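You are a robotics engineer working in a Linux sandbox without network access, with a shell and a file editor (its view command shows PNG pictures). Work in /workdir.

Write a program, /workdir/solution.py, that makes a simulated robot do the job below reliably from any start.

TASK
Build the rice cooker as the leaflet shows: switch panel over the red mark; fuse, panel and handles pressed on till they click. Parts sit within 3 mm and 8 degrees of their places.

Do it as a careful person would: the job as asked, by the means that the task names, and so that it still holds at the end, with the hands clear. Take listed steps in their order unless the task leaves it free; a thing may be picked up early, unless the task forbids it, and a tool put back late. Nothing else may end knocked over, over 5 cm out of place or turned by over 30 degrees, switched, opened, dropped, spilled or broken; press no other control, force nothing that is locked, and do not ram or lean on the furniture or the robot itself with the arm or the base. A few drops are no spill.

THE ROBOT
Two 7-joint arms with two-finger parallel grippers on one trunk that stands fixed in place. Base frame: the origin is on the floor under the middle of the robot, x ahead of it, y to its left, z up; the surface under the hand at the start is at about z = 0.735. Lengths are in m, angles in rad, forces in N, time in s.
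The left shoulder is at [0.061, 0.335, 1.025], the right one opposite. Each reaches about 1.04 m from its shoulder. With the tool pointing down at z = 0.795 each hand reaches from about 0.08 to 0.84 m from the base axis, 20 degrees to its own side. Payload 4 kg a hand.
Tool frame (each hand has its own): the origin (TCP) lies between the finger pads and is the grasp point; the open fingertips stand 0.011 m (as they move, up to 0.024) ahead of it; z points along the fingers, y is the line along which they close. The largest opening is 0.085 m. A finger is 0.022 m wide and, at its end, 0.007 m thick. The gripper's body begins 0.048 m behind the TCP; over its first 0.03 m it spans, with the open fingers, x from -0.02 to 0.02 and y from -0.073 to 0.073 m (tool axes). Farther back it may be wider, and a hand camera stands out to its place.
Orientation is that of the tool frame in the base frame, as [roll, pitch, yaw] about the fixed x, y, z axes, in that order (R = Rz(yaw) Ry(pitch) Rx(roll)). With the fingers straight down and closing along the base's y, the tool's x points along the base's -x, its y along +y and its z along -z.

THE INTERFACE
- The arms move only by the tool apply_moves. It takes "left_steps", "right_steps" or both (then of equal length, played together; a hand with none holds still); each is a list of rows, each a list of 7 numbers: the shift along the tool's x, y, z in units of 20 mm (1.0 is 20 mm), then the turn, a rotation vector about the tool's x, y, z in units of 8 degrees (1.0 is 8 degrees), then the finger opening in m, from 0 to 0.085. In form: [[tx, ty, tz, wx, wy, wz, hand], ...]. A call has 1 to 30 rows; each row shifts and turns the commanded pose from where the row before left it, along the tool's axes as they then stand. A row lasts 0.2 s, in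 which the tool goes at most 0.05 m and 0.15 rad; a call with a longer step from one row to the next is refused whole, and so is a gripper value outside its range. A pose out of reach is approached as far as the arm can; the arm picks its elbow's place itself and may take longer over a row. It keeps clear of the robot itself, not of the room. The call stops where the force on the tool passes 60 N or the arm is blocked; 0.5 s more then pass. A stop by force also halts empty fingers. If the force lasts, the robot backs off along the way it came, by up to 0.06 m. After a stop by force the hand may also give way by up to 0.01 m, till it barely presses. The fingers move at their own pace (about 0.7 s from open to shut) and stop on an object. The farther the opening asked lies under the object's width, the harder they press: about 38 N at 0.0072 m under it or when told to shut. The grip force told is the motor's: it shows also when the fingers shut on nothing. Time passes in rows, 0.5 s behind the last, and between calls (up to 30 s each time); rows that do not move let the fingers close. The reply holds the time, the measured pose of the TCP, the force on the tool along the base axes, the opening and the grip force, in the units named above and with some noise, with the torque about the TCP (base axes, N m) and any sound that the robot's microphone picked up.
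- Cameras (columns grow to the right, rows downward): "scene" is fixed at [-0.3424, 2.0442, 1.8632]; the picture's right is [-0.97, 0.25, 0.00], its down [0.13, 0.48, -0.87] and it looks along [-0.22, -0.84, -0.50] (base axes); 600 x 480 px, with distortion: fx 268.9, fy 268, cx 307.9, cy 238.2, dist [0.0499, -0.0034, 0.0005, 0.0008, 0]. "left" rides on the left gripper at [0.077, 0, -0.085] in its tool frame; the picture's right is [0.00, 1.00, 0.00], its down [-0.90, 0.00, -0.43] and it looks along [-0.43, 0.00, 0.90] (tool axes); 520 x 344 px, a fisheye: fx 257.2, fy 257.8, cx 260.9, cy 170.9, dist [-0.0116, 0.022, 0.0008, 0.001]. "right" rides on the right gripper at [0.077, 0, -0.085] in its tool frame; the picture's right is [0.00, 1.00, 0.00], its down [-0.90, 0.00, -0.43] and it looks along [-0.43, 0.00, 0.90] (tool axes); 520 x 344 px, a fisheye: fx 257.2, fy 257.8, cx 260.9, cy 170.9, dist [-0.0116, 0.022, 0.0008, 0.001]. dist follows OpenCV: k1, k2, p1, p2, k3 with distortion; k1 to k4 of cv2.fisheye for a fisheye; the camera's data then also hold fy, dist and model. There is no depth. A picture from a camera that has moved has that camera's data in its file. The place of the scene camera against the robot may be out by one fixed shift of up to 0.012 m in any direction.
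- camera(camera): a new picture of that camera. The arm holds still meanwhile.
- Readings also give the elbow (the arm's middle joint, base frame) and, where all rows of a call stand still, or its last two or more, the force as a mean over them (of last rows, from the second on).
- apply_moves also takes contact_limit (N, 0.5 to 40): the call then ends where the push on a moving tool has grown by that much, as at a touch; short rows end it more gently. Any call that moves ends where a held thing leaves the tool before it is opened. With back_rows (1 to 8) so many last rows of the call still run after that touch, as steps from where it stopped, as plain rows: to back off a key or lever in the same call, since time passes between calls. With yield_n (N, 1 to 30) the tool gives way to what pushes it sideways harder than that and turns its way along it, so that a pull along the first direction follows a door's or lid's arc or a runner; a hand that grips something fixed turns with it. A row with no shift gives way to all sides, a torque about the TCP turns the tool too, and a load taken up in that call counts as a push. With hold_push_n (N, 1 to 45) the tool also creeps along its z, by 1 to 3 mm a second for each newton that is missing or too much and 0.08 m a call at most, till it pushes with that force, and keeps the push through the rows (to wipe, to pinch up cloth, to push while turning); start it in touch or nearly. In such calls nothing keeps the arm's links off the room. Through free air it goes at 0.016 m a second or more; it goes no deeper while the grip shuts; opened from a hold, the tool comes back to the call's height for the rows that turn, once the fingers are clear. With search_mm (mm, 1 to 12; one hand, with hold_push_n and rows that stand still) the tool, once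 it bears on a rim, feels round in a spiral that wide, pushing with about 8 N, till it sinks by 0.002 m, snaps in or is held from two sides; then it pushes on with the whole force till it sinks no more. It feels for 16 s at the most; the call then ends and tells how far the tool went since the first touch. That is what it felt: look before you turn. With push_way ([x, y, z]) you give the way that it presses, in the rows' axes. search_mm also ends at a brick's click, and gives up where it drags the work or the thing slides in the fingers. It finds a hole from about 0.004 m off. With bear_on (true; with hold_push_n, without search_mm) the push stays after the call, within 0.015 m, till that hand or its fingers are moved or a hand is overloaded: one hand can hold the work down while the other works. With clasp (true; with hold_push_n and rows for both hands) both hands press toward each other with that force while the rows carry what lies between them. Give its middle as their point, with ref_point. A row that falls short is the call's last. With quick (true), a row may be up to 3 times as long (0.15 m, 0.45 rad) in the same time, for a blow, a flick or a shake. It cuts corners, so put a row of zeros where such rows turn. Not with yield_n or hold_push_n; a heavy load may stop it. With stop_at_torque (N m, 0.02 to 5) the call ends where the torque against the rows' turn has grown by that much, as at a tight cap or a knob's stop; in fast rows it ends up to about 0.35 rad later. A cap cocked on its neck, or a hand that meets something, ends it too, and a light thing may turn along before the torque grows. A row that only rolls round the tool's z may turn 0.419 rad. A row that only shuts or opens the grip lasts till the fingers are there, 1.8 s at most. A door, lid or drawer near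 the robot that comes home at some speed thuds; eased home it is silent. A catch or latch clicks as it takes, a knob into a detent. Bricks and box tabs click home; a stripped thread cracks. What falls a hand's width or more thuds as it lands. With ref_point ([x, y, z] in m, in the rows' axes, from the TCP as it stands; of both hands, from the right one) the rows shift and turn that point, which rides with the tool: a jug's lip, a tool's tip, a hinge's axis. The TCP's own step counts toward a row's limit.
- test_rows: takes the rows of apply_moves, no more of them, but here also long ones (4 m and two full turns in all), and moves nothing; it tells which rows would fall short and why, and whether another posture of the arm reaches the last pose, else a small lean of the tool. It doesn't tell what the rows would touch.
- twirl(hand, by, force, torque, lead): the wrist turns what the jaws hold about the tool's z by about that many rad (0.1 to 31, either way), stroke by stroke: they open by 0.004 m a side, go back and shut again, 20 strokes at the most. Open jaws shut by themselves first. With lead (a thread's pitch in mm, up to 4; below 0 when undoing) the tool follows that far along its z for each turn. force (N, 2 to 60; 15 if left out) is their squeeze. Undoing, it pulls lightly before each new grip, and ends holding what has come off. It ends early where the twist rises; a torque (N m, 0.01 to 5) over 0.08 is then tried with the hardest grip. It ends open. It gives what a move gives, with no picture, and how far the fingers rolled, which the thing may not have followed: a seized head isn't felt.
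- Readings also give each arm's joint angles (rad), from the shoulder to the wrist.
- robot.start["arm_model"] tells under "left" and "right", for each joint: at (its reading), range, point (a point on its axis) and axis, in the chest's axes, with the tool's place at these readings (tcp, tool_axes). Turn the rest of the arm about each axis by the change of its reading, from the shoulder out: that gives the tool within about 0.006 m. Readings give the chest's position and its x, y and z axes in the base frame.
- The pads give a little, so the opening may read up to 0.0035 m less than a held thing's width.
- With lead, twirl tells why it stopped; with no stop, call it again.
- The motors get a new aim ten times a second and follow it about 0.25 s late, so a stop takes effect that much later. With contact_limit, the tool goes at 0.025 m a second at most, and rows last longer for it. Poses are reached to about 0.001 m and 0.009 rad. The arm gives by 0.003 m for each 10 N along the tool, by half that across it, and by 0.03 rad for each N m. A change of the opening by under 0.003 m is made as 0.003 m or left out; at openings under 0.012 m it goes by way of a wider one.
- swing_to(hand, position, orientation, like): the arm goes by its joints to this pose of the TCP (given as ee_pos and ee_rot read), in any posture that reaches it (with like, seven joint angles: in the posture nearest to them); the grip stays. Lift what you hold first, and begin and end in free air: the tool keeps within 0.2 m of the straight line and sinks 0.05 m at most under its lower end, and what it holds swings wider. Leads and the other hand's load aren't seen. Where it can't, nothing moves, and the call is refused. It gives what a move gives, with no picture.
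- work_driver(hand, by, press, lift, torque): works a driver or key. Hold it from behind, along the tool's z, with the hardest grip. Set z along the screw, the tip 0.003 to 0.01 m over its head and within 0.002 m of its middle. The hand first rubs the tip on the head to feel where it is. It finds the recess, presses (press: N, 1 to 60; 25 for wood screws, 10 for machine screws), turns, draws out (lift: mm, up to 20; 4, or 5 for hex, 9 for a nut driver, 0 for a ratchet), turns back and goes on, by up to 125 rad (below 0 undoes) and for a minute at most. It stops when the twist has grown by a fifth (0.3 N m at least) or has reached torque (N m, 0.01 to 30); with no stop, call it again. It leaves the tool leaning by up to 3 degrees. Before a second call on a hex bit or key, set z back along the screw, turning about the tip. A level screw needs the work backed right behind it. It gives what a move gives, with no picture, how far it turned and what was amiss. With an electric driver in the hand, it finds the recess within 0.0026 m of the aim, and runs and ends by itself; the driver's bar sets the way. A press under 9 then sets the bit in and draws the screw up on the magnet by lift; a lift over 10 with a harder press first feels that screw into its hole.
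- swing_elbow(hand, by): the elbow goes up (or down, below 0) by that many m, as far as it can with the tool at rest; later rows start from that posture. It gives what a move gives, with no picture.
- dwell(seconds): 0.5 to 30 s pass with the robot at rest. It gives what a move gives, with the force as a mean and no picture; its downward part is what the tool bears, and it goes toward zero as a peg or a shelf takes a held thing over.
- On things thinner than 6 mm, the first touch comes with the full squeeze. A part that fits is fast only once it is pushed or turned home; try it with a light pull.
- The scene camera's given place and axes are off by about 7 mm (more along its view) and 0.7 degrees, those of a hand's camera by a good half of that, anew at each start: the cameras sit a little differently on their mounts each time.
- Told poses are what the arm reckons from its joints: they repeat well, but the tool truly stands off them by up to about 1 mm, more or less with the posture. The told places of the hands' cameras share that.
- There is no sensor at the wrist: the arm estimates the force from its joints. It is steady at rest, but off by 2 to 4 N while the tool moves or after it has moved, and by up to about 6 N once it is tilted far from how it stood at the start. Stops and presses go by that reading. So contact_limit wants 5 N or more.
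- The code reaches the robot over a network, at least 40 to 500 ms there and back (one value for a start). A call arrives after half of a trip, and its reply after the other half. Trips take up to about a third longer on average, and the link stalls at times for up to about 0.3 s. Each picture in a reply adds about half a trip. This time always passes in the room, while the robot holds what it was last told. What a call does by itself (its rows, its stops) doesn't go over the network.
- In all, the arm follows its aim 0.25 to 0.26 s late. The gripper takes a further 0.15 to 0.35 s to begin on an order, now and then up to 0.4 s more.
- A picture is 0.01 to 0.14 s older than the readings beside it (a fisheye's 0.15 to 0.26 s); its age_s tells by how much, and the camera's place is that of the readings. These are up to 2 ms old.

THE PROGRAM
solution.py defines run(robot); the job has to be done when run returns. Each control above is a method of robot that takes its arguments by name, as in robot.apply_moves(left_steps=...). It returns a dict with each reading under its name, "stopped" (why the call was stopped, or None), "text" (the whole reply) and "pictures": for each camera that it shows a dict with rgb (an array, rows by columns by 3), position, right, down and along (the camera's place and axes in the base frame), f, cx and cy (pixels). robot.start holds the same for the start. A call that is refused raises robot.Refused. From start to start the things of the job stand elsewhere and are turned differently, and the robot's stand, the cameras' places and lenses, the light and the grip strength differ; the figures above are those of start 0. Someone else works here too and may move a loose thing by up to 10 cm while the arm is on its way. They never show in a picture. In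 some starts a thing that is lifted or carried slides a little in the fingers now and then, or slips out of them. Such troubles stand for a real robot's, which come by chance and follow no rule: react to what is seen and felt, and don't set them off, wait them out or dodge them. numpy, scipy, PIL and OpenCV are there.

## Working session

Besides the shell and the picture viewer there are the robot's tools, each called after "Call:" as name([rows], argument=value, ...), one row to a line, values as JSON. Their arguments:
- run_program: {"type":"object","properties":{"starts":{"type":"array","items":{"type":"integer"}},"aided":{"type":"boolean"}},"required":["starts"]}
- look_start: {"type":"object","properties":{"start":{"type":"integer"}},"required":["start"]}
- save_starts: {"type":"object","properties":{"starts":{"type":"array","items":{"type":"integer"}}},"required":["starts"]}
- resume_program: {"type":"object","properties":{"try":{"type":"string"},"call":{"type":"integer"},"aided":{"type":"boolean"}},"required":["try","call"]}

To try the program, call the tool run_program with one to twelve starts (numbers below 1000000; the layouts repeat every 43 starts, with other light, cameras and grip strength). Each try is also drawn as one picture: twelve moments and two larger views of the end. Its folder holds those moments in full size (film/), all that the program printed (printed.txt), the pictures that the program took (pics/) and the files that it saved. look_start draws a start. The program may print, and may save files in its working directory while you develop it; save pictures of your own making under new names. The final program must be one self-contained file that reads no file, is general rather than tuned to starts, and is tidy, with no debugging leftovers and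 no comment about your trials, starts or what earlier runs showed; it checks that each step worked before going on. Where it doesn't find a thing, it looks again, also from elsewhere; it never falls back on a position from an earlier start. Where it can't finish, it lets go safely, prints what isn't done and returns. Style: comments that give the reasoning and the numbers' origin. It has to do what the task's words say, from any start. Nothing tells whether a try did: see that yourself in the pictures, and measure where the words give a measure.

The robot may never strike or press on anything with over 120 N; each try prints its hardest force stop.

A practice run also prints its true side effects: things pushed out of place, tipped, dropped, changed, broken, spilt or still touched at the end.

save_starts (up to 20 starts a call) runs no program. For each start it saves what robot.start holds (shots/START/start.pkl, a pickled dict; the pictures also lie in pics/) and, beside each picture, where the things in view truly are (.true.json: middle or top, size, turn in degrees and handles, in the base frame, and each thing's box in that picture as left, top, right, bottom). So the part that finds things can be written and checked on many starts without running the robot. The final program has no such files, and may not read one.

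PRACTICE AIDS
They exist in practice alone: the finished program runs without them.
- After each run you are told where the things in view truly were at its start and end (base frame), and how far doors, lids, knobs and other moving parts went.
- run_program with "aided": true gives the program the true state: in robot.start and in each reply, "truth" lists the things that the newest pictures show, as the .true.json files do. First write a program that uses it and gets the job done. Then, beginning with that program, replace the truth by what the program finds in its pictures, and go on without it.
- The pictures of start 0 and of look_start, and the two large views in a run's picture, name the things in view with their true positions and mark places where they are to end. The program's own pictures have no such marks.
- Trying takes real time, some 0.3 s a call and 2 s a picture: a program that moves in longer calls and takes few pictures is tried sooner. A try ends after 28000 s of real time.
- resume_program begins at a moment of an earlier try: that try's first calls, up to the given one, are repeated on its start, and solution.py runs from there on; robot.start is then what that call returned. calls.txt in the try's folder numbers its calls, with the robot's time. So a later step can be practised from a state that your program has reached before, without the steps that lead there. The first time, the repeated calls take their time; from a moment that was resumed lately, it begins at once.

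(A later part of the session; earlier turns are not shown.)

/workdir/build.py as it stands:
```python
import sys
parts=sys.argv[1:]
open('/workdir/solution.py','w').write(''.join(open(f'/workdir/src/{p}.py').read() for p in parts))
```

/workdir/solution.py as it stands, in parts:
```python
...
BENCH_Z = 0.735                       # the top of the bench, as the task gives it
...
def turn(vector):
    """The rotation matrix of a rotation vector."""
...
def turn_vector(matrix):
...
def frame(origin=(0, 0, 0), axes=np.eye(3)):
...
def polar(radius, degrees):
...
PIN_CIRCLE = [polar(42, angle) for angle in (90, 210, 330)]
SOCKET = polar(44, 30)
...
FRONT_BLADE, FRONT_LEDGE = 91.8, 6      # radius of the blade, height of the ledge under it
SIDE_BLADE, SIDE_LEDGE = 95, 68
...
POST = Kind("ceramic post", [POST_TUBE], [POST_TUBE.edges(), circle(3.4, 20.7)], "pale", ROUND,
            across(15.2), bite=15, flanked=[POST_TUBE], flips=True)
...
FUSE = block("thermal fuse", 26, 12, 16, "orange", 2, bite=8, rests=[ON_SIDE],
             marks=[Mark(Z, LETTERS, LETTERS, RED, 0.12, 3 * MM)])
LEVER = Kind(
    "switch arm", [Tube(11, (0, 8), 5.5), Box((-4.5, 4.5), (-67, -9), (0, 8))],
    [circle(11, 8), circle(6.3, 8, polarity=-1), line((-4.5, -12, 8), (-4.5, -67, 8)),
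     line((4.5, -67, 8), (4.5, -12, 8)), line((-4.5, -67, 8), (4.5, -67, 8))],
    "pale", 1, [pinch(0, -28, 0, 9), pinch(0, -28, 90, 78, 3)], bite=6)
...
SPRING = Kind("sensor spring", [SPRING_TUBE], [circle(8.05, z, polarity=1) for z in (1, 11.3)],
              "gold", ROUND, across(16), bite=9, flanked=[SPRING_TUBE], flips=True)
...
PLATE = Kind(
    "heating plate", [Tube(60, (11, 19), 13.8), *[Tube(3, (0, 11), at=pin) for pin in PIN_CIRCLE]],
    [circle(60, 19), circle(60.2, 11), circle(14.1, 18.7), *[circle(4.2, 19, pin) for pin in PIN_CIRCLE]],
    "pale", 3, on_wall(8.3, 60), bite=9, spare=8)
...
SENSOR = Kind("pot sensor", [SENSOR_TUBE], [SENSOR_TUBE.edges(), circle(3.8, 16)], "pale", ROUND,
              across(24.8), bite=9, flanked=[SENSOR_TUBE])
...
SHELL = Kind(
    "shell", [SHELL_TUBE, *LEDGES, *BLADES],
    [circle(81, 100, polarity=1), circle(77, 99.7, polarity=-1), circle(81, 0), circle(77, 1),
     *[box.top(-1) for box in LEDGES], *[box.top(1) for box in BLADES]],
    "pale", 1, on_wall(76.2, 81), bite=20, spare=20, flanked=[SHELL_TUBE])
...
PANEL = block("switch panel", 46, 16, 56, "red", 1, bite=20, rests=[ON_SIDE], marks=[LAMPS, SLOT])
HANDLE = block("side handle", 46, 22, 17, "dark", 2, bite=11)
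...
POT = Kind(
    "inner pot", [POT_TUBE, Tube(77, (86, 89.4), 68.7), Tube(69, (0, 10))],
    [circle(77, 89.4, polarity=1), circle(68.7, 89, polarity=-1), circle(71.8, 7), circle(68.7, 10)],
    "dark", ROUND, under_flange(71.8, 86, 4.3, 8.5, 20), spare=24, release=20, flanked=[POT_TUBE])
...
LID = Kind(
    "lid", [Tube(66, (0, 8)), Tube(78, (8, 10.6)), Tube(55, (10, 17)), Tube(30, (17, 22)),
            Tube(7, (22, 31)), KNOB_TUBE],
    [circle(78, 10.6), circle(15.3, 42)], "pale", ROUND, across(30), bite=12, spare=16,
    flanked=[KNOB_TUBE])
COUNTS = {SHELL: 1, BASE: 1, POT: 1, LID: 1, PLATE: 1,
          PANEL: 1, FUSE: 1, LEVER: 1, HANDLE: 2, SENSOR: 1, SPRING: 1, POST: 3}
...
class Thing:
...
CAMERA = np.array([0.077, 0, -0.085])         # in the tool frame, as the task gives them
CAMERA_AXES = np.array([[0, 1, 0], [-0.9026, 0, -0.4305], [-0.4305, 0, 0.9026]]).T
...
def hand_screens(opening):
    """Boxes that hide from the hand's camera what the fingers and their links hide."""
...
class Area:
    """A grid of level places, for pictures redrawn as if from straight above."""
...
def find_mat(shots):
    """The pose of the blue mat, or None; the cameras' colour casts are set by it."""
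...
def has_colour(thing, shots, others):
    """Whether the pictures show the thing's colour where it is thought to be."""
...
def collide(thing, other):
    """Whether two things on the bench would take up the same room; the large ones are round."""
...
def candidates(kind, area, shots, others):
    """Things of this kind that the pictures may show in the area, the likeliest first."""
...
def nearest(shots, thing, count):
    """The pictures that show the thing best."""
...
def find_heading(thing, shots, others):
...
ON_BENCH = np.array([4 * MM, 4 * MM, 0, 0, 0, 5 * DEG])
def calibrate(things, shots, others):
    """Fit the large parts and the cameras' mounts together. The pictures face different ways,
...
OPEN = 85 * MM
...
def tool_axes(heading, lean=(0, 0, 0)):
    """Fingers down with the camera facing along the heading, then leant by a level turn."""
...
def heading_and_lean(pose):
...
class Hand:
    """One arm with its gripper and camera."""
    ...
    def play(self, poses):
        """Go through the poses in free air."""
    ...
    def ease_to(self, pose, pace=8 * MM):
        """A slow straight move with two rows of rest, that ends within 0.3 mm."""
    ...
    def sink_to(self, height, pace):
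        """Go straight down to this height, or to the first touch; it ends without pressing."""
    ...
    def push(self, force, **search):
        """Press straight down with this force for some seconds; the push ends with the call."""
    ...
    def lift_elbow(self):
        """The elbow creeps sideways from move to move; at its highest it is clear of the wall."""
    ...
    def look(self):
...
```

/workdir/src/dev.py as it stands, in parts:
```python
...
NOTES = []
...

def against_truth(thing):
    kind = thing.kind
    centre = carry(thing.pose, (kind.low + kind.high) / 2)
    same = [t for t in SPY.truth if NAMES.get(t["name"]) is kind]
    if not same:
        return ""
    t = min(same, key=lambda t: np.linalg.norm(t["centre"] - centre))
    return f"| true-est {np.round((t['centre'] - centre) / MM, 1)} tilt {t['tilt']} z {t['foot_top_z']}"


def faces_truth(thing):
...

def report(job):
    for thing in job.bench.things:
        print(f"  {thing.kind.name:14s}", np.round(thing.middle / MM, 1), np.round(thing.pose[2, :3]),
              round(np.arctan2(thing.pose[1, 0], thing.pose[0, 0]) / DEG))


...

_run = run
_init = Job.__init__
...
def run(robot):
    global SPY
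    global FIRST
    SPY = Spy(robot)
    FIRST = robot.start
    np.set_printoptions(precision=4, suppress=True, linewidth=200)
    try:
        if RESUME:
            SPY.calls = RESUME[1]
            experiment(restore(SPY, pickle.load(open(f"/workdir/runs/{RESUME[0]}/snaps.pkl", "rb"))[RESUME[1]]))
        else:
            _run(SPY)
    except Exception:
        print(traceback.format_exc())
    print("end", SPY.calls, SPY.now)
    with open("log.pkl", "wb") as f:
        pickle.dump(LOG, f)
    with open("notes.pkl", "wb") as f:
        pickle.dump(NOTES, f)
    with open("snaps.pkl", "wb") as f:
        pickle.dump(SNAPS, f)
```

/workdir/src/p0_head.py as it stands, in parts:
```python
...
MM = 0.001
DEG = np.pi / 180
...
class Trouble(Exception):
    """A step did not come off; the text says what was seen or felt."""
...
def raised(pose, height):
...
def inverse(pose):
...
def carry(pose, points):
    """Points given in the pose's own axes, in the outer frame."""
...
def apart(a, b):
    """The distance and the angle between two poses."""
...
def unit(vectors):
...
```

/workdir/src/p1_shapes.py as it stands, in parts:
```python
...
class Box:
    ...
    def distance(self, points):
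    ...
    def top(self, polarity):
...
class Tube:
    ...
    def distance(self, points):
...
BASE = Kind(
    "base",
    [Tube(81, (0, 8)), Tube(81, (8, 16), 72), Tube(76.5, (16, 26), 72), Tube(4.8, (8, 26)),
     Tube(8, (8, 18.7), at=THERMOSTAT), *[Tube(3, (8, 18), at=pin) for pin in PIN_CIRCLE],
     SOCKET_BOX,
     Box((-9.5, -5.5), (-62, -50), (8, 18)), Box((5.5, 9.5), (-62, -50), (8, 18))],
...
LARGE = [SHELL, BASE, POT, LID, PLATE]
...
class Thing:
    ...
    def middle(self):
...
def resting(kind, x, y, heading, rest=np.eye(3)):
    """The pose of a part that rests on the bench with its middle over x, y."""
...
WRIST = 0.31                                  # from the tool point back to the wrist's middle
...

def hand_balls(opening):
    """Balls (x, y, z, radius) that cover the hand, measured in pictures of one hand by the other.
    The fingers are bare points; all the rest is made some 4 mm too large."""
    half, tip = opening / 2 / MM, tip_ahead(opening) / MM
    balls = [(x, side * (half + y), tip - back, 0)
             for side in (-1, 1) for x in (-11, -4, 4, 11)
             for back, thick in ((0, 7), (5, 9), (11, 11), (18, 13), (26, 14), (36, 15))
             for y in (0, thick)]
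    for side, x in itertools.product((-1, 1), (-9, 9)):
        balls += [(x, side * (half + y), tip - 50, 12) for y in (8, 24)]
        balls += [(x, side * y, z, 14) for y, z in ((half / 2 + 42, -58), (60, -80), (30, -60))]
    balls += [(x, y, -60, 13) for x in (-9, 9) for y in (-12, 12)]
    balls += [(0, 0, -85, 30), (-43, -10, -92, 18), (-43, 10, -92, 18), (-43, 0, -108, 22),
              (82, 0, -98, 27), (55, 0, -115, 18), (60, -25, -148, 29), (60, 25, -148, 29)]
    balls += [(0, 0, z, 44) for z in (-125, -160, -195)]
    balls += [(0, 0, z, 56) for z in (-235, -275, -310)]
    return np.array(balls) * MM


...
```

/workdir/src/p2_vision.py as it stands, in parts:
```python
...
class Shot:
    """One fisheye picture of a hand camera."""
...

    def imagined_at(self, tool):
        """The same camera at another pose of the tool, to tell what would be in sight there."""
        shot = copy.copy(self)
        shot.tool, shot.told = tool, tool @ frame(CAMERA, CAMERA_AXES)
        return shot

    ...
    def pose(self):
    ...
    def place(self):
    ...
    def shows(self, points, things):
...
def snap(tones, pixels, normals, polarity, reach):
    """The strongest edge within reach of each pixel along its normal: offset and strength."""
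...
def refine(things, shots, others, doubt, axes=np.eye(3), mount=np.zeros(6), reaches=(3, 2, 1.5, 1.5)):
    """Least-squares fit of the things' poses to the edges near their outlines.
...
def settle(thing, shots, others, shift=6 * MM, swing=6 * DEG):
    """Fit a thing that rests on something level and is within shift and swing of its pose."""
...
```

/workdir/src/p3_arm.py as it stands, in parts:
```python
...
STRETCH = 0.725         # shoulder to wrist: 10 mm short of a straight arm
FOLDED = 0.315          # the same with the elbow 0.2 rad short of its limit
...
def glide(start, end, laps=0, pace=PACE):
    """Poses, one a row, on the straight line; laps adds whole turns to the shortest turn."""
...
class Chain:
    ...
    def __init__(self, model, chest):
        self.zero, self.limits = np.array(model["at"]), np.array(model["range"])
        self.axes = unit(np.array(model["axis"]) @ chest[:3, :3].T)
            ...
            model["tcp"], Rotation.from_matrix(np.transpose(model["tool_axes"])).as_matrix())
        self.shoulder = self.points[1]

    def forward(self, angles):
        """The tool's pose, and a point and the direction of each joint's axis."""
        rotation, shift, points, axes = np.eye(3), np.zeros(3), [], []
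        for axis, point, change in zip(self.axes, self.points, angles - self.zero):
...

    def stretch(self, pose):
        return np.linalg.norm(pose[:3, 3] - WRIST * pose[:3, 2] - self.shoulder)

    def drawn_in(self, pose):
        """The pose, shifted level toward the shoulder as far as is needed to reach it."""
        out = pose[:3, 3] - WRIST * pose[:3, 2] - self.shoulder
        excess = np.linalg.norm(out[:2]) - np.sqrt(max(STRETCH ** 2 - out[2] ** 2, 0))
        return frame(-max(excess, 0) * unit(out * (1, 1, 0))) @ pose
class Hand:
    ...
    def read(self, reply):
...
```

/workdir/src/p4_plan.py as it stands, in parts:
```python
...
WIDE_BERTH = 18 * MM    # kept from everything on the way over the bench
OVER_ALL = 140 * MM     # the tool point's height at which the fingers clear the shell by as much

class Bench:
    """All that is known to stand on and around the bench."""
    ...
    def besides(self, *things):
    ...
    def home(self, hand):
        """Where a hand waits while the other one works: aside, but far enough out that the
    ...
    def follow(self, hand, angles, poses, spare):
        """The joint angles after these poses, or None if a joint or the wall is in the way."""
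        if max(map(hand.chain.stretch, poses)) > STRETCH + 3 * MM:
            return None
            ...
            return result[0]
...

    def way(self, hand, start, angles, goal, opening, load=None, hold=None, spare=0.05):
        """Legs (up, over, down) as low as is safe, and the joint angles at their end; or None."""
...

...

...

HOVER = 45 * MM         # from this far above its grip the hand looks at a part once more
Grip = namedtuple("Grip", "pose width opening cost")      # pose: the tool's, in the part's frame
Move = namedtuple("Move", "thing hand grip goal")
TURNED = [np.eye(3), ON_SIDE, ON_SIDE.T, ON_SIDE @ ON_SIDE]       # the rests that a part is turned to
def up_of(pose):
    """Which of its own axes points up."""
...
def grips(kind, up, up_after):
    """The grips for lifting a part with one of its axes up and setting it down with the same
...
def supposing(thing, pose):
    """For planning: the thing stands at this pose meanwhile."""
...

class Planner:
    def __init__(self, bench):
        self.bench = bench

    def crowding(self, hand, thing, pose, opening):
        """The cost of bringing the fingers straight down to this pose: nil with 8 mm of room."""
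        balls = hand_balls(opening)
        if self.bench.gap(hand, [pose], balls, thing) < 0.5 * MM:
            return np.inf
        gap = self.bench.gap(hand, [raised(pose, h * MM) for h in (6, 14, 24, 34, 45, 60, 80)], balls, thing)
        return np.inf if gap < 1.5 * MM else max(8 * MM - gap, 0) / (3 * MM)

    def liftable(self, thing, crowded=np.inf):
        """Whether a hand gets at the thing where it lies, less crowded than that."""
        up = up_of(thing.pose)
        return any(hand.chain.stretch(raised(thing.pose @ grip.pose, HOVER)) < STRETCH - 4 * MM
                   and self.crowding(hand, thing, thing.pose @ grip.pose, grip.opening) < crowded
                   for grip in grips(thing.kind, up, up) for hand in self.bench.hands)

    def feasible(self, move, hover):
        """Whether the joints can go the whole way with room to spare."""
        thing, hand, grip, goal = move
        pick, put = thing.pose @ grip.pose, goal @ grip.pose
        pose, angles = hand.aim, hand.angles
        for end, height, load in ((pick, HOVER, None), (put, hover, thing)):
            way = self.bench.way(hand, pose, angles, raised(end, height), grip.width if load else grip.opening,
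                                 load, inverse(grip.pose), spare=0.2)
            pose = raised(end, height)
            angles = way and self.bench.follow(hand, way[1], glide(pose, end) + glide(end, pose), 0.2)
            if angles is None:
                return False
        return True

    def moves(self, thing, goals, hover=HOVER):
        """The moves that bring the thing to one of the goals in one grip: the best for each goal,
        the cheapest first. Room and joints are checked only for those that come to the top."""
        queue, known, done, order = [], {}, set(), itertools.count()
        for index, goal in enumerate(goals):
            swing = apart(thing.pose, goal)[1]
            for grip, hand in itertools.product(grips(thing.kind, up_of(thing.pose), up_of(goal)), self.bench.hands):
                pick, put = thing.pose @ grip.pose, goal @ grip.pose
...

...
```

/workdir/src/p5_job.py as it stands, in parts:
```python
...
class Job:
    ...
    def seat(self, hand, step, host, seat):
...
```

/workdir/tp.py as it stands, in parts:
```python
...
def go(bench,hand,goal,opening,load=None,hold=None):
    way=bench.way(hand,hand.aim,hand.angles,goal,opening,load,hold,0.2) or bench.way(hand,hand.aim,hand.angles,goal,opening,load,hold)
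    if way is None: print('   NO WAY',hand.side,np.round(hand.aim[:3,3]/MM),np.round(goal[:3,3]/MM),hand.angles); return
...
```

```bash
cd /workdir && python - <<'E'
def sub(f,a,b,n=1):
    s=open(f).read(); assert a in s,(f,a); open(f,'w').write(s.replace(a,b,n))
f='src/p3_arm.py'
sub(f,'''        self.shoulder = self.points[1]
''','''        self.shoulder = self.points[1]
        self.upper_arm, self.forearm = np.linalg.norm(self.points[[3, 5]] - self.points[[1, 3]], axis=1)
        # A straight wrist loses a way of turning, so it keeps to the side that it is bent to.
        self.limits[5, int(self.zero[5] < 0)] = 0
''')
sub(f,'''    def stretch(self, pose):
        return np.linalg.norm(pose[:3, 3] - WRIST * pose[:3, 2] - self.shoulder)

    def drawn_in(self, pose):
        """The pose, shifted level toward the shoulder as far as is needed to reach it."""
        out = pose[:3, 3] - WRIST * pose[:3, 2] - self.shoulder
''','''    def wrist(self, poses):
        """The way from the shoulder to the wrist."""
        return poses[..., :3, 3] - WRIST * poses[..., :3, 2] - self.shoulder

    def leeway(self, poses):
        """How far the arm, elbow up, is from too straight or too folded at each of these poses.
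        The wrist's bend has to lie between 0.3 and 1.85 rad; a radian of it counts as 0.15 m."""
        along, length = unit(self.wrist(poses)), np.linalg.norm(self.wrist(poses), axis=-1)
        droop = np.arccos(np.clip((self.forearm ** 2 + length ** 2 - self.upper_arm ** 2)
                                  / (2 * self.forearm * length), -1, 1))[..., None]
        forearm = np.cos(droop) * along - np.sin(droop) * unit(Z - along * along[..., 2:])
        bend = np.arccos(np.clip((forearm * poses[..., :3, 2]).sum(-1), -1, 1))
        return np.min([STRETCH - length, length - FOLDED, 0.15 * (bend - 0.3), 0.15 * (1.85 - bend)], axis=0)

    def drawn_in(self, pose):
        """The pose, shifted level toward the shoulder as far as is needed to reach it."""
        out = self.wrist(pose)
''')
f='src/p4_plan.py'
sub(f,'if max(map(hand.chain.stretch, poses)) > STRETCH + 3 * MM:','if np.linalg.norm(hand.chain.wrist(np.array(poses)), axis=1).max() > STRETCH + 3 * MM:')
s=open(f).read()
i=s.index('class Planner:')
s=s[:i]+'''class Planner:
    def __init__(self, bench):
        self.bench = bench

    def crowding(self, hand, thing, pose, opening):
        """The cost of bringing the fingers straight down to this pose: nil with 8 mm of room."""
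        balls = hand_balls(opening)
        if self.bench.gap(hand, [pose], balls, thing) < 0.5 * MM:
            return np.inf
        gap = self.bench.gap(hand, [raised(pose, h * MM) for h in (6, 14, 24, 34, 45, 60, 80)], balls, thing)
        return np.inf if gap < 1.5 * MM else max(8 * MM - gap, 0) / (3 * MM)

    def strain(self, hand, poses, hover):
        """The cost of the arm's posture over each of these poses: nil with 40 mm of leeway."""
        leeway = np.minimum(hand.chain.leeway(poses), hand.chain.leeway(raised(poses, hover)))
        return np.where(leeway > 4 * MM, np.maximum(1 - leeway / (40 * MM), 0), np.inf)

    def liftable(self, thing, crowded=np.inf):
        """Whether a hand gets at the thing where it lies, less crowded than that."""
        up = up_of(thing.pose)
        return any(self.strain(hand, thing.pose @ grip.pose, HOVER) < np.inf
                   and self.crowding(hand, thing, thing.pose @ grip.pose, grip.opening) < crowded
                   for grip in grips(thing.kind, up, up) for hand in self.bench.hands)

    def visit(self, hand, start, angles, end, hover, *held):
        """The joint angles after going over this pose, down to it and up again; or None."""
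        above = raised(end, hover)
        way = self.bench.way(hand, start, angles, above, *held)
        return way and self.bench.follow(hand, way[1], glide(above, end) + glide(end, above), SPARE)

    def moves(self, thing, goals, hover=HOVER, extra=0):
        """The moves that bring the thing to one of the goals in one grip: the best for each goal,
        the cheapest first. Room and joints are checked only for those that come to the top.
        The goals have the same side up; extra is what each costs of itself."""
        options = grips(thing.kind, up_of(thing.pose), up_of(goals[0]))
        if not options:
            return
        picks = thing.pose @ np.array([grip.pose for grip in options])
        puts = np.array(goals)[:, None] @ np.array([grip.pose for grip in options])
        swings = np.array([apart(thing.pose, goal)[1] for goal in goals])
        queue = []
        for side, hand in enumerate(self.bench.hands):
            costs = ((0.2 * swings + extra)[:, None] + self.strain(hand, puts, hover) + self.strain(hand, picks, HOVER)
                     + [grip.cost + 0.1 * apart(hand.aim, pick)[1] for grip, pick in zip(options, picks)])
            queue += [(costs[goal, grip], False, side, goal, grip) for goal, grip in np.argwhere(costs < np.inf)]
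        heapq.heapify(queue)

        @cache
        def pick_crowding(hand, grip):
            return self.crowding(hand, thing, picks[grip], options[grip].opening)

        @cache
        def lifted(hand, grip):
            return self.visit(hand, hand.aim, hand.angles, picks[grip], HOVER, options[grip].opening)

        done, failures = set(), 0
        while queue and failures < 40:
            cost, checked, side, goal, grip = heapq.heappop(queue)
            hand, put, width = self.bench.hands[side], puts[goal, grip], options[grip].width
            if goal in done or pick_crowding(hand, grip) == np.inf:
                continue
            if not checked:
                cost += pick_crowding(hand, grip) + self.crowding(hand, thing, put, width + thing.kind.release)
                if cost < np.inf:
                    heapq.heappush(queue, (cost, True, side, goal, grip))
            elif lifted(hand, grip) is not None:
                angles = self.visit(hand, raised(picks[grip], HOVER), lifted(hand, grip), put, hover,
                                    width, thing, inverse(options[grip].pose))
                if angles is not None and self.bench.way(hand, raised(put, hover), angles, self.bench.home(hand), width):
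                    done.add(goal)
                    yield Move(thing, hand, options[grip], goals[goal])
                else:
                    failures += 1

    def free_spots(self, thing):
        """Places on the bench with room around them, best where both hands reach well."""
        grid = np.array(list(itertools.product(range(-260, 121, 20), range(-280, 301, 20), [10]))) * MM
        places = carry(self.bench.mat, grid)
        # The hands need 70 mm around the base for their work.
        room = np.min([np.linalg.norm((places - other.middle)[:, :2], axis=1) - other.kind.high[0]
                       - (70 * MM if other.kind is BASE and thing.kind in LARGE else 0)
                       if other.kind in LARGE else other.distance(places)
                       for other in self.bench.besides(thing) + self.bench.furniture], axis=0)
        room -= thing.kind.high[0] if thing.kind in LARGE else thing.kind.reach
        far = np.max([np.linalg.norm(places - hand.chain.shoulder, axis=1) for hand in self.bench.hands], axis=0)
        worth = np.minimum(room, 70 * MM) - 0.15 * far - 0.1 * np.linalg.norm(places - thing.middle, axis=1)
        spots = []
        for index in np.argsort(-worth):
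            if room[index] > 12 * MM and all(np.linalg.norm(places[index, :2] - spot) > 70 * MM for spot in spots):
                spots.append(places[index, :2])
        return spots[:8]

    def set_downs(self, thing, rest):
        """Moves that lay the thing on a free spot, resting as given."""
        headings = np.arange(0, 360, 30) * DEG
        goals = [resting(thing.kind, *spot, heading, rest) for spot in self.free_spots(thing) for heading in headings]
        return self.moves(thing, goals, extra=0.7 * (np.arange(len(goals)) // len(headings))) if goals else iter(())

    def chain(self, thing, seats, hover, shifts):
        """The first move of a chain that seats the thing: quarter turns until it is the right way
        up, with so many plain shifts among them, and then the move to the seat. Or None."""
        def turns_left(axes):
            return min(round(1 - axes[2, :3] @ seat[2, :3]) for seat in seats)

        start = thing.pose
        if turns_left(start) == 0 and shifts == 0:
            return next(self.moves(thing, [seat for seat in seats if up_of(seat) == up_of(start)], hover), None)
        options = [(rest, shifts) for rest in TURNED if turns_left(rest) == turns_left(start) - 1]
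        if shifts:
            options.insert(0, (start[:3, :3], shifts - 1))
        for rest, shifts_left in options:
            for move in itertools.islice(self.set_downs(thing, rest), 14):
                with supposing(thing, move.goal):
                    if self.chain(thing, seats, hover, shifts_left):
                        return move
        return None

    def clearing(self, thing):
        """A move that takes a loose neighbour out of the way of a thing that is hemmed in."""
        loose = [other for other in self.bench.besides(thing) if other.host is None and other.kind is not BASE]
        for other in sorted(loose, key=lambda other: other.distance(thing.middle[None])[0])[:4]:
            with supposing(other, raised(other.pose, -1)):
                if not self.liftable(thing):
                    continue
            for move in itertools.islice(self.set_downs(other, other.pose[:3, :3]), 40):
                with supposing(other, move.goal):
                    if self.liftable(thing):
                        return move
        return None

    def next_move(self, thing, seats, hover):
        liftable = self.liftable(thing)
        for shifts in range(3 if liftable else 0):
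            move = self.chain(thing, seats, hover, shifts)
            if move:
                return move
        move = None if liftable else self.clearing(thing)
        if move is None:
            raise Trouble(f"no grip brings the {thing.kind.name} to its seat")
        return move
'''
s=s.replace('load=None, hold=None, spare=0.05):','load=None, hold=None, spare=SPARE):')
s=s.replace('''OVER_ALL = ''','''SPARE = 0.2             # rad that a plan leaves each joint short of its limit
OVER_ALL = ''')
open(f,'w').write(s)
sub('tp.py','opening,load,hold,0.2) or bench.way(hand,hand.aim,hand.angles,goal,opening,load,hold)','opening,load,hold) or bench.way(hand,hand.aim,hand.angles,goal,opening,load,hold,0.05)')
sub('src/p1_shapes.py','def hand_balls(','@cache\ndef hand_balls(')
E
(timeout 550 python tp.py 1 7 9 {20..34} > v/a.txt & timeout 550 python tp.py {35..50} > v/b.txt; wait; cat v/a.txt v/b.txt)
```

```text
== start 1 14 things 15 moves 7 s
== start 7 15 things 17 moves 5 s
== start 9 15 things 18 moves 6 s
== start 20 15 things 14 moves 4 s
== start 21 15 things 18 moves 7 s
== start 22 15 things 15 moves 5 s
  early side handle    down right w46 [753. -86. 743.] h-152 l7 -> [395.  35. 735.] h178 l7 gap 8.3 7.0 plan 0.5s
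== start 23 15 things 17 moves 6 s
  early side handle    down right w46 [750. -80. 743.] h-135 l14 -> [445. -10. 735.] h-75 l14 gap 8.2 7.0 plan 0.1s
== start 24 15 things 18 moves 5 s
== start 25 15 things 17 moves 10 s
  early switch panel   down right w46 [753. -66. 743.] h-177 l14 -> [455.  48. 743.] h153 l14 gap 3.7 2.5 plan 0.1s
== start 26 15 things 18 moves 6 s
== start 27 15 things 16 moves 6 s
  early side handle    down right w22 [786. -64. 743.] h160 l21 -> [545.  35. 735.] h160 l21 gap 6.8 6.3 plan 0.1s
== start 28 15 things 18 moves 6 s
== start 29 15 things 16 moves 7 s
== start 30 15 things 15 moves 5 s
== start 31 15 things 18 moves 7 s
== start 32 15 things 17 moves 5 s
== start 33 15 things 16 moves 5 s
== start 34 15 things 18 moves 6 s
== start 35 15 things 16 moves 8 s
== start 36 15 things 17 moves 5 s
== start 37 15 things 18 moves 6 s
== start 38 15 things 17 moves 7 s
== start 39 15 things 17 moves 5 s
== start 40 15 things 16 moves 7 s
== start 41 15 things 17 moves 6 s
== start 42 15 things 18 moves 9 s
== start 43 15 things 17 moves 6 s
  clear inner pot      down right w8 [ 738. -428.  780.] h55 l20 -> [ 745. -430.  735.] h55 l20 gap 30.0 30.0 plan 0.1s
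  early side handle    down right w46 [ 771. -110.  743.] h161 l14 -> [565.  10. 735.] h161 l14 gap 6.8 7.0 plan 0.1s
== start 44 15 things 18 moves 5 s
== start 45 15 things 16 moves 5 s
  early side handle    down right w46 [766. -76. 743.] h-11 l14 -> [440.  -5. 735.] h-41 l14 gap 8.2 7.0 plan 0.1s
== start 46 15 things 19 moves 9 s
  early switch panel   down right w46 [ 750. -154.  743.] h-141 l7 -> [477.  52. 743.] h-141 l7 gap 3.8 2.5 plan 0.1s
== start 47 15 things 19 moves 6 s
== start 48 15 things 15 moves 4 s
   NO WAY right [358. -66. 810.] [ 390. -360.  905.] [0.7721 0.6875 0.0045 1.7508 0.0702 0.9415 3.3426]
   NO WAY right [358. -66. 810.] [ 390. -360.  905.] [0.7721 0.6875 0.0045 1.7508 0.0702 0.9415 3.3426]
  switch arm     down left  w22 [ 549. -251.  739.] h-89 l14 -> [355. -90. 735.] h-119 l14 gap 2.9 2.4 plan 26.1s
   NO WAY right [358. -66. 810.] [ 390. -360.  905.] [0.7721 0.6875 0.0045 1.7508 0.0702 0.9415 3.3426]
   NO WAY right [358. -66. 810.] [ 390. -360.  905.] [0.7721 0.6875 0.0045 1.7508 0.0702 0.9415 3.3426]
  sensor spring  SEAT left  w16 [ 353. -222.  741.] h-114 l28 -> [ 614. -105.  751.] h-105 l28 gap 3.5 4.4 plan 22.5s
   NO WAY right [358. -66. 810.] [ 390. -360.  905.] [0.7721 0.6875 0.0045 1.7508 0.0702 0.9415 3.3426]
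  heating plate  SEAT left  w52 [442. 154. 744.] h-80 l0 -> [ 614. -105.  755.] h30 l0 gap 11.7 2.9 plan 16.4s
   NO WAY right [358. -66. 810.] [ 390. -360.  905.] [0.7721 0.6875 0.0045 1.7508 0.0702 0.9415 3.3426]
   NO WAY right [358. -66. 810.] [ 390. -360.  905.] [0.7721 0.6875 0.0045 1.7508 0.0702 0.9415 3.3426]
  early side handle    down left  w22 [736. -50. 743.] h-173 l21 -> [355. -70. 735.] h-173 l21 gap 6.8 6.3 plan 1.5s
   NO WAY right [358. -66. 810.] [ 390. -360.  905.] [0.7721 0.6875 0.0045 1.7508 0.0702 0.9415 3.3426]
   NO WAY right [358. -66. 810.] [ 390. -360.  905.] [0.7721 0.6875 0.0045 1.7508 0.0702 0.9415 3.3426]
  side handle    SEAT left  w46 [355. -70. 743.] h-83 l21 -> [ 614. -200.  821.] h90 l21 gap 8.1 4.7 plan 10.1s
   NO WAY right [358. -66. 810.] [ 390. -360.  905.] [0.7721 0.6875 0.0045 1.7508 0.0702 0.9415 3.3426]
   NO WAY right [358. -66. 810.] [ 390. -360.  905.] [0.7721 0.6875 0.0045 1.7508 0.0702 0.9415 3.3426]
  switch panel   down left  w46 [485. -39. 743.] h-46 l0 -> [422. -37. 743.] h-76 l0 gap 3.8 2.6 plan 10.7s
   NO WAY right [358. -66. 810.] [ 390. -360.  905.] [0.7721 0.6875 0.0045 1.7508 0.0702 0.9415 3.3426]
   NO WAY right [358. -66. 810.] [ 390. -360.  905.] [0.7721 0.6875 0.0045 1.7508 0.0702 0.9415 3.3426]
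   NO WAY right [358. -66. 810.] [ 390. -360.  905.] [0.7721 0.6875 0.0045 1.7508 0.0702 0.9415 3.3426]
  FAIL 0 inner pot [ 674. -395.  780.] 14.7
  FAIL 0 lid [ 362. -341.  756.] 78.1
== start 49 15 things 18 moves 205 s
== start 50 15 things 15 moves 5 s
```

```bash
cd /workdir && python - <<'E'
def sub(f,a,b,n=1):
    s=open(f).read(); assert a in s,(f,a); open(f,'w').write(s.replace(a,b,n))
sub('src/p4_plan.py','''                with supposing(other, move.goal):
                    if self.liftable(thing):''','''                with supposing(other, move.goal):
                    if self.liftable(thing, ROOMY):''')
sub('src/p4_plan.py','''HOVER = 45 * MM ''','''ROOMY = 1.5             # the crowding of a hand that has 3.5 mm of room
HOVER = 45 * MM ''')
sub('tp.py','or bench.way(hand,hand.aim,hand.angles,goal,opening,load,hold,0.05)','or bench.way(hand,hand.aim,hand.angles,goal,opening,load,hold,0.05) or bench.way(hand,hand.aim,hand.angles,goal,opening,load,hold,-0.4)')
E
cat > src/p5_job.py <<'E'


# ---------------------------------------------------------------- the job

Step = namedtuple("Step", "kind host seat hover drop clicks")


def step(kind, host, x=0, y=0, z=0, degrees=0, hover=28, drop=0, clicks=False):
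    """A part's seat in the frame of its host, from how far above it is lined up, and how far it
    has to slide down by itself because the fingers cannot follow (all in mm)."""
    return Step(kind, host, frame(np.array([x, y, z]) * MM, turn(degrees * DEG * Z)), hover * MM, drop * MM, clicks)


# The order of the leaflet.
STEPS = [
    *[step(POST, BASE, *pin, 8) for pin in PIN_CIRCLE],
    step(FUSE, BASE, *SOCKET, 8, clicks=True),
    step(LEVER, BASE, z=8, hover=32),
    step(SPRING, BASE, z=16),
    step(PLATE, BASE, z=19.7),
    step(SENSOR, PLATE, z=8.3, drop=5),
    step(SHELL, BASE, z=16, hover=40),
    *[step(HANDLE, SHELL, side * SIDE_BLADE, 0, SIDE_LEDGE + 2.3, 90, clicks=True) for side in (1, -1)],
    step(PANEL, SHELL, 0, -FRONT_BLADE, FRONT_LEDGE + 2, hover=32, clicks=True),
    step(POT, SHELL, z=23, hover=88, drop=8),
    step(LID, POT, z=81),
]

# Where the right hand looks from (x and y from the mat's middle in mm, heading in degrees);
# the left hand does so in mirror image. Every part shows in three or more pictures of a round.
LOOKOUTS = [[(-140, -195, 90), (10, 5, 90), (-70, -45, 180), (10, -175, 270)],
            [(-200, -100, 140), (-40, -230, 170), (70, -90, 225), (-150, -20, 250)]]
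CLOSE = (5, 4, 3, 2, 1.5)                     # search widths in pixels for a close picture
TRIES = 6                                     # for each step


def convincing(thing, fit):
    return fit.share > (0.35 if thing.kind is SPRING else 0.48)


class Job:
    def __init__(self, robot):
        self.robot = robot
        self.left, self.right = self.hands = [Hand(robot, side) for side in ("left", "right")]
        self.bench = Bench(find_mat([hand.shot for hand in self.hands]), self.hands)
        self.planner = Planner(self.bench)
        self.rounds = 0

    def the(self, kind):
        return next(thing for thing in self.bench.things if thing.kind is kind)

    def around(self, thing):
        return self.bench.besides(thing) + self.bench.furniture

    # ------------------------------------------------------------ getting about

    def travel(self, hand, goal):
        # Near a joint's limit the robot can still help itself with its elbow.
        for spare in (SPARE, 0.05, -0.3):
            way = self.bench.way(hand, hand.aim, hand.angles, goal, max(hand.asked, hand.opening),
                                 hand.load, hand.hold, spare)
            if way:
                break
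        else:
            raise Trouble(f"the {hand.side} hand has no clear way")
        for leg in way[0]:
            hand.play(leg)

    def park(self, hand):
        if apart(hand.aim, self.bench.home(hand))[0] > 10 * MM:
            self.travel(hand, self.bench.home(hand))

    def use(self, hand):
        """Only one hand is over the work at a time."""
        self.park(self.left if hand is self.right else self.right)

    # ------------------------------------------------------------ looking

    def look_around(self):
        shots = []
        for hand, side in ((self.right, 1), (self.left, -1)):
            self.use(hand)
            hand.lift_elbow()
            hand.asked = OPEN
            for x, y, heading in LOOKOUTS[self.rounds % 2]:
                self.travel(hand, hand.chain.drawn_in(self.bench.above(x, side * y, 240, side * heading)))
                shots.append(hand.look())
        self.rounds += 1
        return shots

    def take_stock(self):
        """Look over the whole bench: drop what is no longer in its place, and find what is missing."""
        bench, middle = self.bench, self.bench.mat[:2, 3]
        shots = self.look_around()
        if self.rounds == 1:
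            shots += [Shot(self.robot.start["pictures"][hand.side], hand.eye, OPEN) for hand in self.hands]
        bench.things = [thing for thing in bench.things
                        if thing.host or self.still_there(thing, nearest(shots, thing, 5))]
        area = Area(middle - 0.38, middle + (0.22, 0.38), 2.5 * MM)
        for kind in LARGE:
            if not any(thing.kind is kind for thing in bench.things):
                thing = next(candidates(kind, area, shots, self.around(None)))
                bench.things.append(thing)
                if self.rounds > 1:
                    find_heading(thing, shots, self.around(thing))
                    settle(thing, shots, self.around(thing))
        if self.rounds == 1:
            calibrate(bench.things, shots, bench.furniture)
        area = Area(middle - 0.38, middle + (0.22, 0.38), 1.5 * MM)
        for kind, count in COUNTS.items():
            count -= sum(thing.kind is kind for thing in bench.things)
            if count:
                others = self.around(None)
                found = list(itertools.islice(candidates(kind, area, shots, others), count + 2))
                shares = {thing: settle(thing, nearest(shots, thing, 5), others, 3 * MM).share for thing in found}
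                for thing in sorted(found, key=shares.get, reverse=True):
                    if count and not any(collide(thing, other) for other in bench.things):
                        bench.things.append(thing)
                        count -= 1
                        found_note(thing, shares[thing])  #dev

    def still_there(self, thing, shots):
        if thing.kind is BASE and any(other.host for other in self.bench.things):
            return True
        fit = settle(thing, shots, self.around(thing), 3 * MM, 3 * DEG)
        print("   still", thing.kind.name, np.round(fit, 2))  #dev
        return convincing(thing, fit) and has_colour(thing, shots, self.around(thing))

    def check_loose_things(self, shot):
        """Someone may have moved a part into the hand's way; it is then missing from its place."""
        seen = []  #dev
        for thing in self.bench.things:
            points = carry(thing.pose, thing.kind.core)
            if (thing.host is None and np.linalg.norm(thing.middle - shot.place) < 0.25 + 2 * thing.kind.reach
                    and shot.shows(points, self.around(thing)).mean() > (0.4 if thing.kind in LARGE else 0.9)):
                fit = refine([copy.copy(thing)], [shot], self.around(thing), ON_BENCH / 2)
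                seen.append(f"{thing.kind.name.split()[-1]} {fit.share:.2f}/{fit.count}")  #dev
                if fit.count > 30 and fit.share < 0.2:
                    raise Trouble(f"the {thing.kind.name} is not where it was")
        print("  check", ", ".join(x for x in seen if float(x.split()[1][:4]) < 0.6), f"({len(seen)})")  #dev

    def look_at(self, thing, normal):
        """A picture of the thing's face with this normal, as close and as square as can be; or None."""
        points = carry(thing.pose, thing.kind.core)
        views = [(unit(np.r_[polar(1, bearing), slope]), bearing * DEG, distance * MM + thing.kind.reach)
                 for bearing in range(0, 360, 20) for slope in (0.85, 1.4) for distance in (115, 145, 180, 230)]
        hands = sorted(self.hands, key=lambda hand: np.linalg.norm(hand.aim[:3, 3] - thing.middle))
        for out, bearing, distance in sorted(views, key=lambda view: -view[0] @ normal / view[2]):
            for hand, twist, lean in itertools.product(hands, (0, 45, -45, 85, -85), (15, 0)):
                axes = tool_axes(bearing + twist * DEG, lean * DEG * unit(np.cross(Z, out)))
                tool = frame(thing.middle + distance * out - axes @ CAMERA, axes)
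                if (out @ normal > 0.45 and hand.chain.leeway(tool) > 0
                        and hand.shot.imagined_at(tool, OPEN).shows(points, self.around(thing)).mean() > 0.95
                        and self.bench.gap(hand, [tool], hand_balls(OPEN)) > 10 * MM
                        and self.bench.way(hand, hand.aim, hand.angles, tool, OPEN)):
                    self.approach(hand, tool, OPEN)
                    return hand.look()
        return None

    def read_faces(self, thing):
        """Look at a block from the sides that may bear its marks until it is clear how it lies."""
        normals = [side * thing.pose[:3, :3] @ mark.normal for mark in thing.kind.marks for side in (1, -1)]
        shots = []
        for normal in sorted(normals, key=lambda normal: (abs(normal[2]) > 0.5, normal[0])):
            shot = self.look_at(thing, normal)
            if shot:
                shots.append(shot)
                self.locate(thing, shots)
                lead = read_faces(thing, shots, self.around(thing))
                print("  faces", round(lead, 2), faces_truth(thing))  #dev
                if lead > 0.9:
                    thing.faces_known = True
                    return
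        raise Trouble(f"the pictures do not show which way up the {thing.kind.name} lies")

    def locate(self, thing, shots):
        """Fit a loose thing to close pictures."""
        before = thing.pose
        fit = settle(thing, shots, self.around(thing), 8 * MM, 8 * DEG)
        note("loose", thing, fit, before, shots[-1])  #dev
        if not (convincing(thing, fit) and has_colour(thing, shots, self.around(thing))):
            thing.pose = before
            raise Trouble(f"the {thing.kind.name} is not where it was")

    def refit_host(self, host, shot):
        """Fit the part that takes the next one; all that is built so far goes along with it."""
        before = host.pose
        fit = refine([host], [shot], self.around(host), np.r_[2 * MM, 2 * MM, 0, 0, 0, 0 if host.kind.round else 1 * DEG],
                     reaches=CLOSE)
        for thing in self.bench.besides(host):
            if thing.host or thing.kind is BASE:
                thing.pose = host.pose @ inverse(before) @ thing.pose
        note("host", host, fit, before, shot)  #dev
        if fit.share < 0.4:
            raise Trouble(f"the {host.kind.name} is not where it was")

    def refit_load(self, hand, shot):
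        thing = hand.load
        before = thing.pose = shot.tool @ hand.hold
        loose = thing.kind in LARGE
        fit = refine([thing], [shot], self.around(thing),
                     np.r_[1.5 * MM, 1 * MM, (1.5 if loose else 0.2) * MM, (2 if loose else 0.5) * DEG, 1.5 * DEG, 1 * DEG],
                     shot.tool[:3, :3], reaches=CLOSE)
        hand.hold = inverse(shot.tool) @ thing.pose
        note("load", thing, fit, before, shot, shot.tool[:3, :3])  #dev
        if not convincing(thing, fit):
            raise Trouble(f"the {thing.kind.name} is not in the fingers as it was taken")

    # ------------------------------------------------------------ taking and giving

    def approach(self, hand, goal, opening):
        """Bring an empty hand down to the goal, after a look from above."""
        self.use(hand)
        hand.asked = opening
        self.travel(hand, hand.chain.drawn_in(raised(goal, max(BENCH_Z + OVER_ALL - goal[2, 3], 0))))
        self.check_loose_things(hand.look())
        self.travel(hand, goal)
        hand.play([hand.aim] * 2)

    def take(self, thing, hand, grip):
        self.approach(hand, raised(thing.pose @ grip.pose, HOVER), grip.opening)
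        self.locate(thing, [hand.look()])
        pick = thing.pose @ grip.pose
        hand.ease_to(raised(pick, 30 * MM))
        hand.sink_to(pick[2, 3], 3 * MM)
        if hand.stopped:
            raise Trouble(f"the fingers met something over the {thing.kind.name}")
        hand.grip(grip.width - 8 * MM)
        if abs(hand.opening - grip.width) > 4 * MM:
            raise Trouble(f"the fingers did not close on the {thing.kind.name}")
        hand.load, hand.hold = thing, inverse(hand.pose) @ thing.pose
        hand.ease_to(raised(pick, 20 * MM), 4 * MM)
        self.refit_load(hand, hand.look())

    def let_go(self, hand):
        thing, hand.load = hand.load, None
        hand.grip(hand.opening + thing.kind.release)
        hand.ease_to(raised(hand.aim, HOVER))

    def lower(self, hand, goal):
        """Lower the load slowly, so that the parts' chamfers have time to guide it.
        Returns how far it stays above the goal."""
        height = (goal @ inverse(hand.hold))[2, 3]
        hand.sink_to(height - 1.5 * MM, 1.1 * MM)
        print("  lower", round((hand.pose[2, 3] - height) / MM, 1), bool(hand.stopped))  #dev
        return hand.pose[2, 3] - height

    def set_down(self, hand, goal):
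        thing = hand.load
        self.travel(hand, raised(goal @ inverse(hand.hold), HOVER))
        hand.play([hand.aim] * 2)
        self.refit_load(hand, hand.look())
        hand.ease_to(raised(goal @ inverse(hand.hold), 10 * MM))
        self.lower(hand, goal)
        self.let_go(hand)
        thing.pose = goal
        self.locate(thing, [hand.look()])

    def seat(self, hand, step, host, seat):
        thing = hand.load

        def over_seat(height):
            return raised(host.pose @ seat @ inverse(hand.hold), step.drop + height)

        self.travel(hand, over_seat(step.hover))
        hand.play([hand.aim] * 2)
        shot = hand.look()
        self.refit_load(hand, shot)
        self.refit_host(host, shot)
        goal = raised(host.pose @ seat, step.drop)
        hand.ease_to(over_seat(step.hover - 8 * MM))
        hand.clicked = False
        left = self.lower(hand, goal)
        if left > 3.5 * MM:
            hand.push(8, search_mm=4)
            left = self.lower(hand, goal)
            if left > 3.5 * MM:
                raise Trouble(f"the {thing.kind.name} does not go into its seat")
        if step.clicks:
            for force in (14, 18, 22, 27, 32, 38):
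                if not hand.clicked:
                    hand.push(force)
            print("  push", force, hand.clicked)  #dev
            if not hand.clicked:
                raise Trouble(f"the {thing.kind.name} does not click")
        self.let_go(hand)
        thing.pose, thing.host, thing.seat = host.pose @ seat, host, seat
        shot = hand.look()
        self.refit_host(host, shot)
        before = thing.pose
        fit = refine([thing], [shot], self.around(thing), np.r_[2 * MM, 2 * MM, 0, 0, 0, 0 if thing.kind.round else 3 * DEG], reaches=CLOSE)
        note("seat", thing, fit, before, shot)  #dev

    def shift(self, move):
        tell(move, False)  #dev
        self.take(move.thing, move.hand, move.grip)
        self.set_down(move.hand, move.goal)

    def make_way_for_shell(self, seat):
        """The shell in its seat may bar the way to a handle or the panel: fetch those forward now."""
        for thing in [thing for thing in self.bench.things if thing.kind in (HANDLE, PANEL)]:
            if not thing.faces_known:
                self.read_faces(thing)
            for _ in range(3):
                with supposing(self.the(SHELL), seat):
                    if self.planner.liftable(thing, ROOMY):
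                        break
                move = next(self.planner.set_downs(thing, thing.pose[:3, :3]), None) or self.planner.clearing(thing)
                if move:
                    self.shift(move)

    def mount(self, step):
        host = self.the(step.host)
        if step.kind is SHELL:
            self.make_way_for_shell(host.pose @ step.seat)
        loose = [thing for thing in self.bench.things if thing.kind is step.kind and thing.host is None]
        if not loose:
            raise Trouble(f"the {step.kind.name} is not in sight")
        thing = min(loose, key=lambda thing: np.linalg.norm(thing.middle - carry(host.pose, step.seat[:3, 3])))
        for _ in range(8):
            snapshot(self, step)  #dev
            for hand in self.hands:
                hand.lift_elbow()
            if not thing.faces_known:
                self.read_faces(thing)
            seats = [raised(host.pose @ step.seat @ alike, step.drop) for alike in step.kind.alike]
            move = self.planner.next_move(thing, seats, step.hover)
            if any(move.goal is seat for seat in seats):
                tell(move, True)  #dev
                seat = inverse(host.pose) @ raised(move.goal, -step.drop)
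                self.take(thing, move.hand, move.grip)
                return self.seat(move.hand, step, host, seat)
            self.shift(move)
        raise Trouble(f"the {thing.kind.name} cannot be brought into position")

    def recover(self):
        for hand in self.hands:
            if hand.load and hand.opening - hand.asked > 3 * MM:
                raise Trouble("still holding")  #dev
            hand.load = None
        self.take_stock()

    def build(self, steps):
        for step in steps:
            for _ in range(TRIES):
                try:
                    self.mount(step)
                    break
                except Trouble as trouble:
                    print(f"{trouble}: looking again")
                    self.recover()
            else:
                raise Trouble("gave up")


def run(robot):
    job = Job(robot)
    job.take_stock()
    job.build(STEPS)
    for hand in job.hands:
        job.park(hand)
E
python - <<'E'
def sub(f,a,b,n=1):
    s=open(f).read(); assert a in s,(f,a); open(f,'w').write(s.replace(a,b,n))
sub('/workdir/src/p2_vision.py','''    def imagined_at(self, tool):
        """The same camera at another pose of the tool, to tell what would be in sight there."""
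        shot = copy.copy(self)
        shot.tool, shot.told = tool, tool @ frame(CAMERA, CAMERA_AXES)
''','''    def imagined_at(self, tool, opening):
        """The same camera at another pose of the tool, to tell what would be in sight there."""
        shot = copy.copy(self)
        shot.tool, shot.told, shot.screens = tool, tool @ frame(CAMERA, CAMERA_AXES), hand_screens(opening)
''')
f='/workdir/src/dev.py'
s=open(f).read()
i=s.index('def report(job)');j=s.index('_run = run')
s=s[:i]+'''def found_note(thing, share):
    if JOB.rounds > 1 or share < 0.6:
        print(f"  found {thing.kind.name} {share:.2f}", np.round(thing.middle / MM), np.round(thing.pose[2, :3]))


def note(tag, thing, fit, before, shot, axes=np.eye(3)):
    move = (thing.middle - carry(before, thing.kind.middle)) @ axes / MM
    twist = turn_vector(thing.pose[:3, :3] @ before[:3, :3].T) @ axes / DEG
    print(f"  [{SPY.calls}] {tag} {thing.kind.name.split()[-1]} {fit.share:.2f}/{fit.count} d{np.round(move, 1)} r{np.round(twist, 1)}",
          against_truth(thing, axes))
    NOTES.append((SPY.calls, tag, thing.kind.name, thing.pose, before, shot.eye.error,
                  [(t.kind.name, t.pose) for t in JOB.bench.things if t is not thing], shot.eye.gain, tuple(fit)))


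def tell(move, final):
    thing = move.thing
    pick, put = thing.pose @ move.grip.pose, move.goal @ move.grip.pose
    (h0, l0), (h1, l1) = heading_and_lean(pick), heading_and_lean(put)
    print(f"[{SPY.calls}] t={SPY.now:.0f} {thing.kind.name} {'SEAT' if final else 'down'} {move.hand.side} w{move.grip.width / MM:.0f}",
          np.round(thing.middle / MM), f"h{h0 / DEG:.0f} l{np.linalg.norm(l0) / DEG:.0f} ->", np.round(move.goal[:3, 3] / MM),
          f"h{h1 / DEG:.0f} l{np.linalg.norm(l1) / DEG:.0f}")


SNAPS = {}
RESUME = None


def snapshot(job, step):
    things = job.bench.things
    SNAPS[SPY.calls] = dict(
        step=[s is step for s in STEPS].index(True), mat=job.bench.mat, start={k: v for k, v in FIRST.items() if k != "truth"}, rounds=job.rounds,
        things=[(t.kind.name, t.pose, things.index(t.host) if t.host else None, t.seat, t.faces_known) for t in things],
        hands=[(h.aim, h.asked, h.eye.error, h.eye.gain, h.pose, h.angles, h.opening) for h in job.hands])


def restore(robot, snap):
    global JOB, FIRST
    FIRST = robot.start = snap["start"]
    job = Job(robot)
    kinds = {k.name: k for k in COUNTS}
    job.bench = Bench(snap["mat"], job.hands)
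    job.planner = Planner(job.bench)
    job.rounds = snap["rounds"]
    job.bench.things[:] = [Thing(kinds[t[0]], t[1]) for t in snap["things"]]
    for thing, (_, _, host, seat, known) in zip(job.bench.things, snap["things"]):
        thing.host = None if host is None else job.bench.things[host]
        thing.seat, thing.faces_known = seat, known
    for h, values in zip(job.hands, snap["hands"]):
        h.aim, h.asked, h.eye.error, h.eye.gain, h.pose, h.angles, h.opening = values
    return job, STEPS[snap["step"]:]


def experiment(job, steps):
    job.build(steps)
    for hand in job.hands:
        job.park(hand)


'''+s[j:]
s=s.replace('experiment(restore(','experiment(*restore(')
s=s.replace('def against_truth(thing):','def against_truth(thing, axes=np.eye(3)):')
s=s.replace('''f"| true-est {np.round((t['centre'] - centre) / MM, 1)} tilt {t['tilt']} z {t['foot_top_z']}"''','''f"| t-e {np.round((t['centre'] - centre) @ axes / MM, 1)} tilt {t['tilt']}"''')
s=s.replace('''    try:
        if RESUME:''','''    import builtins
    out = open("dev.txt", "w")
    real = builtins.print
    globals()["print"] = lambda *a, **k: (real(*a, **k, file=out), out.flush())
    try:
        if RESUME:''')
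s=s.replace('''        print(traceback.format_exc())
    print("end", SPY.calls, SPY.now)''','''        print(traceback.format_exc())
        real(traceback.format_exc()[-200:])
    real("end", SPY.calls, SPY.now)''')
open(f,'w').write(s)
E
cat > b.sh <<'E'
cd /workdir && python build.py p0_head p1_shapes p2_vision p2b_find p3_arm p4_plan p5_job dev "$@" && python -m py_compile solution.py
E
sh b.sh
```

```text
(no output)
```

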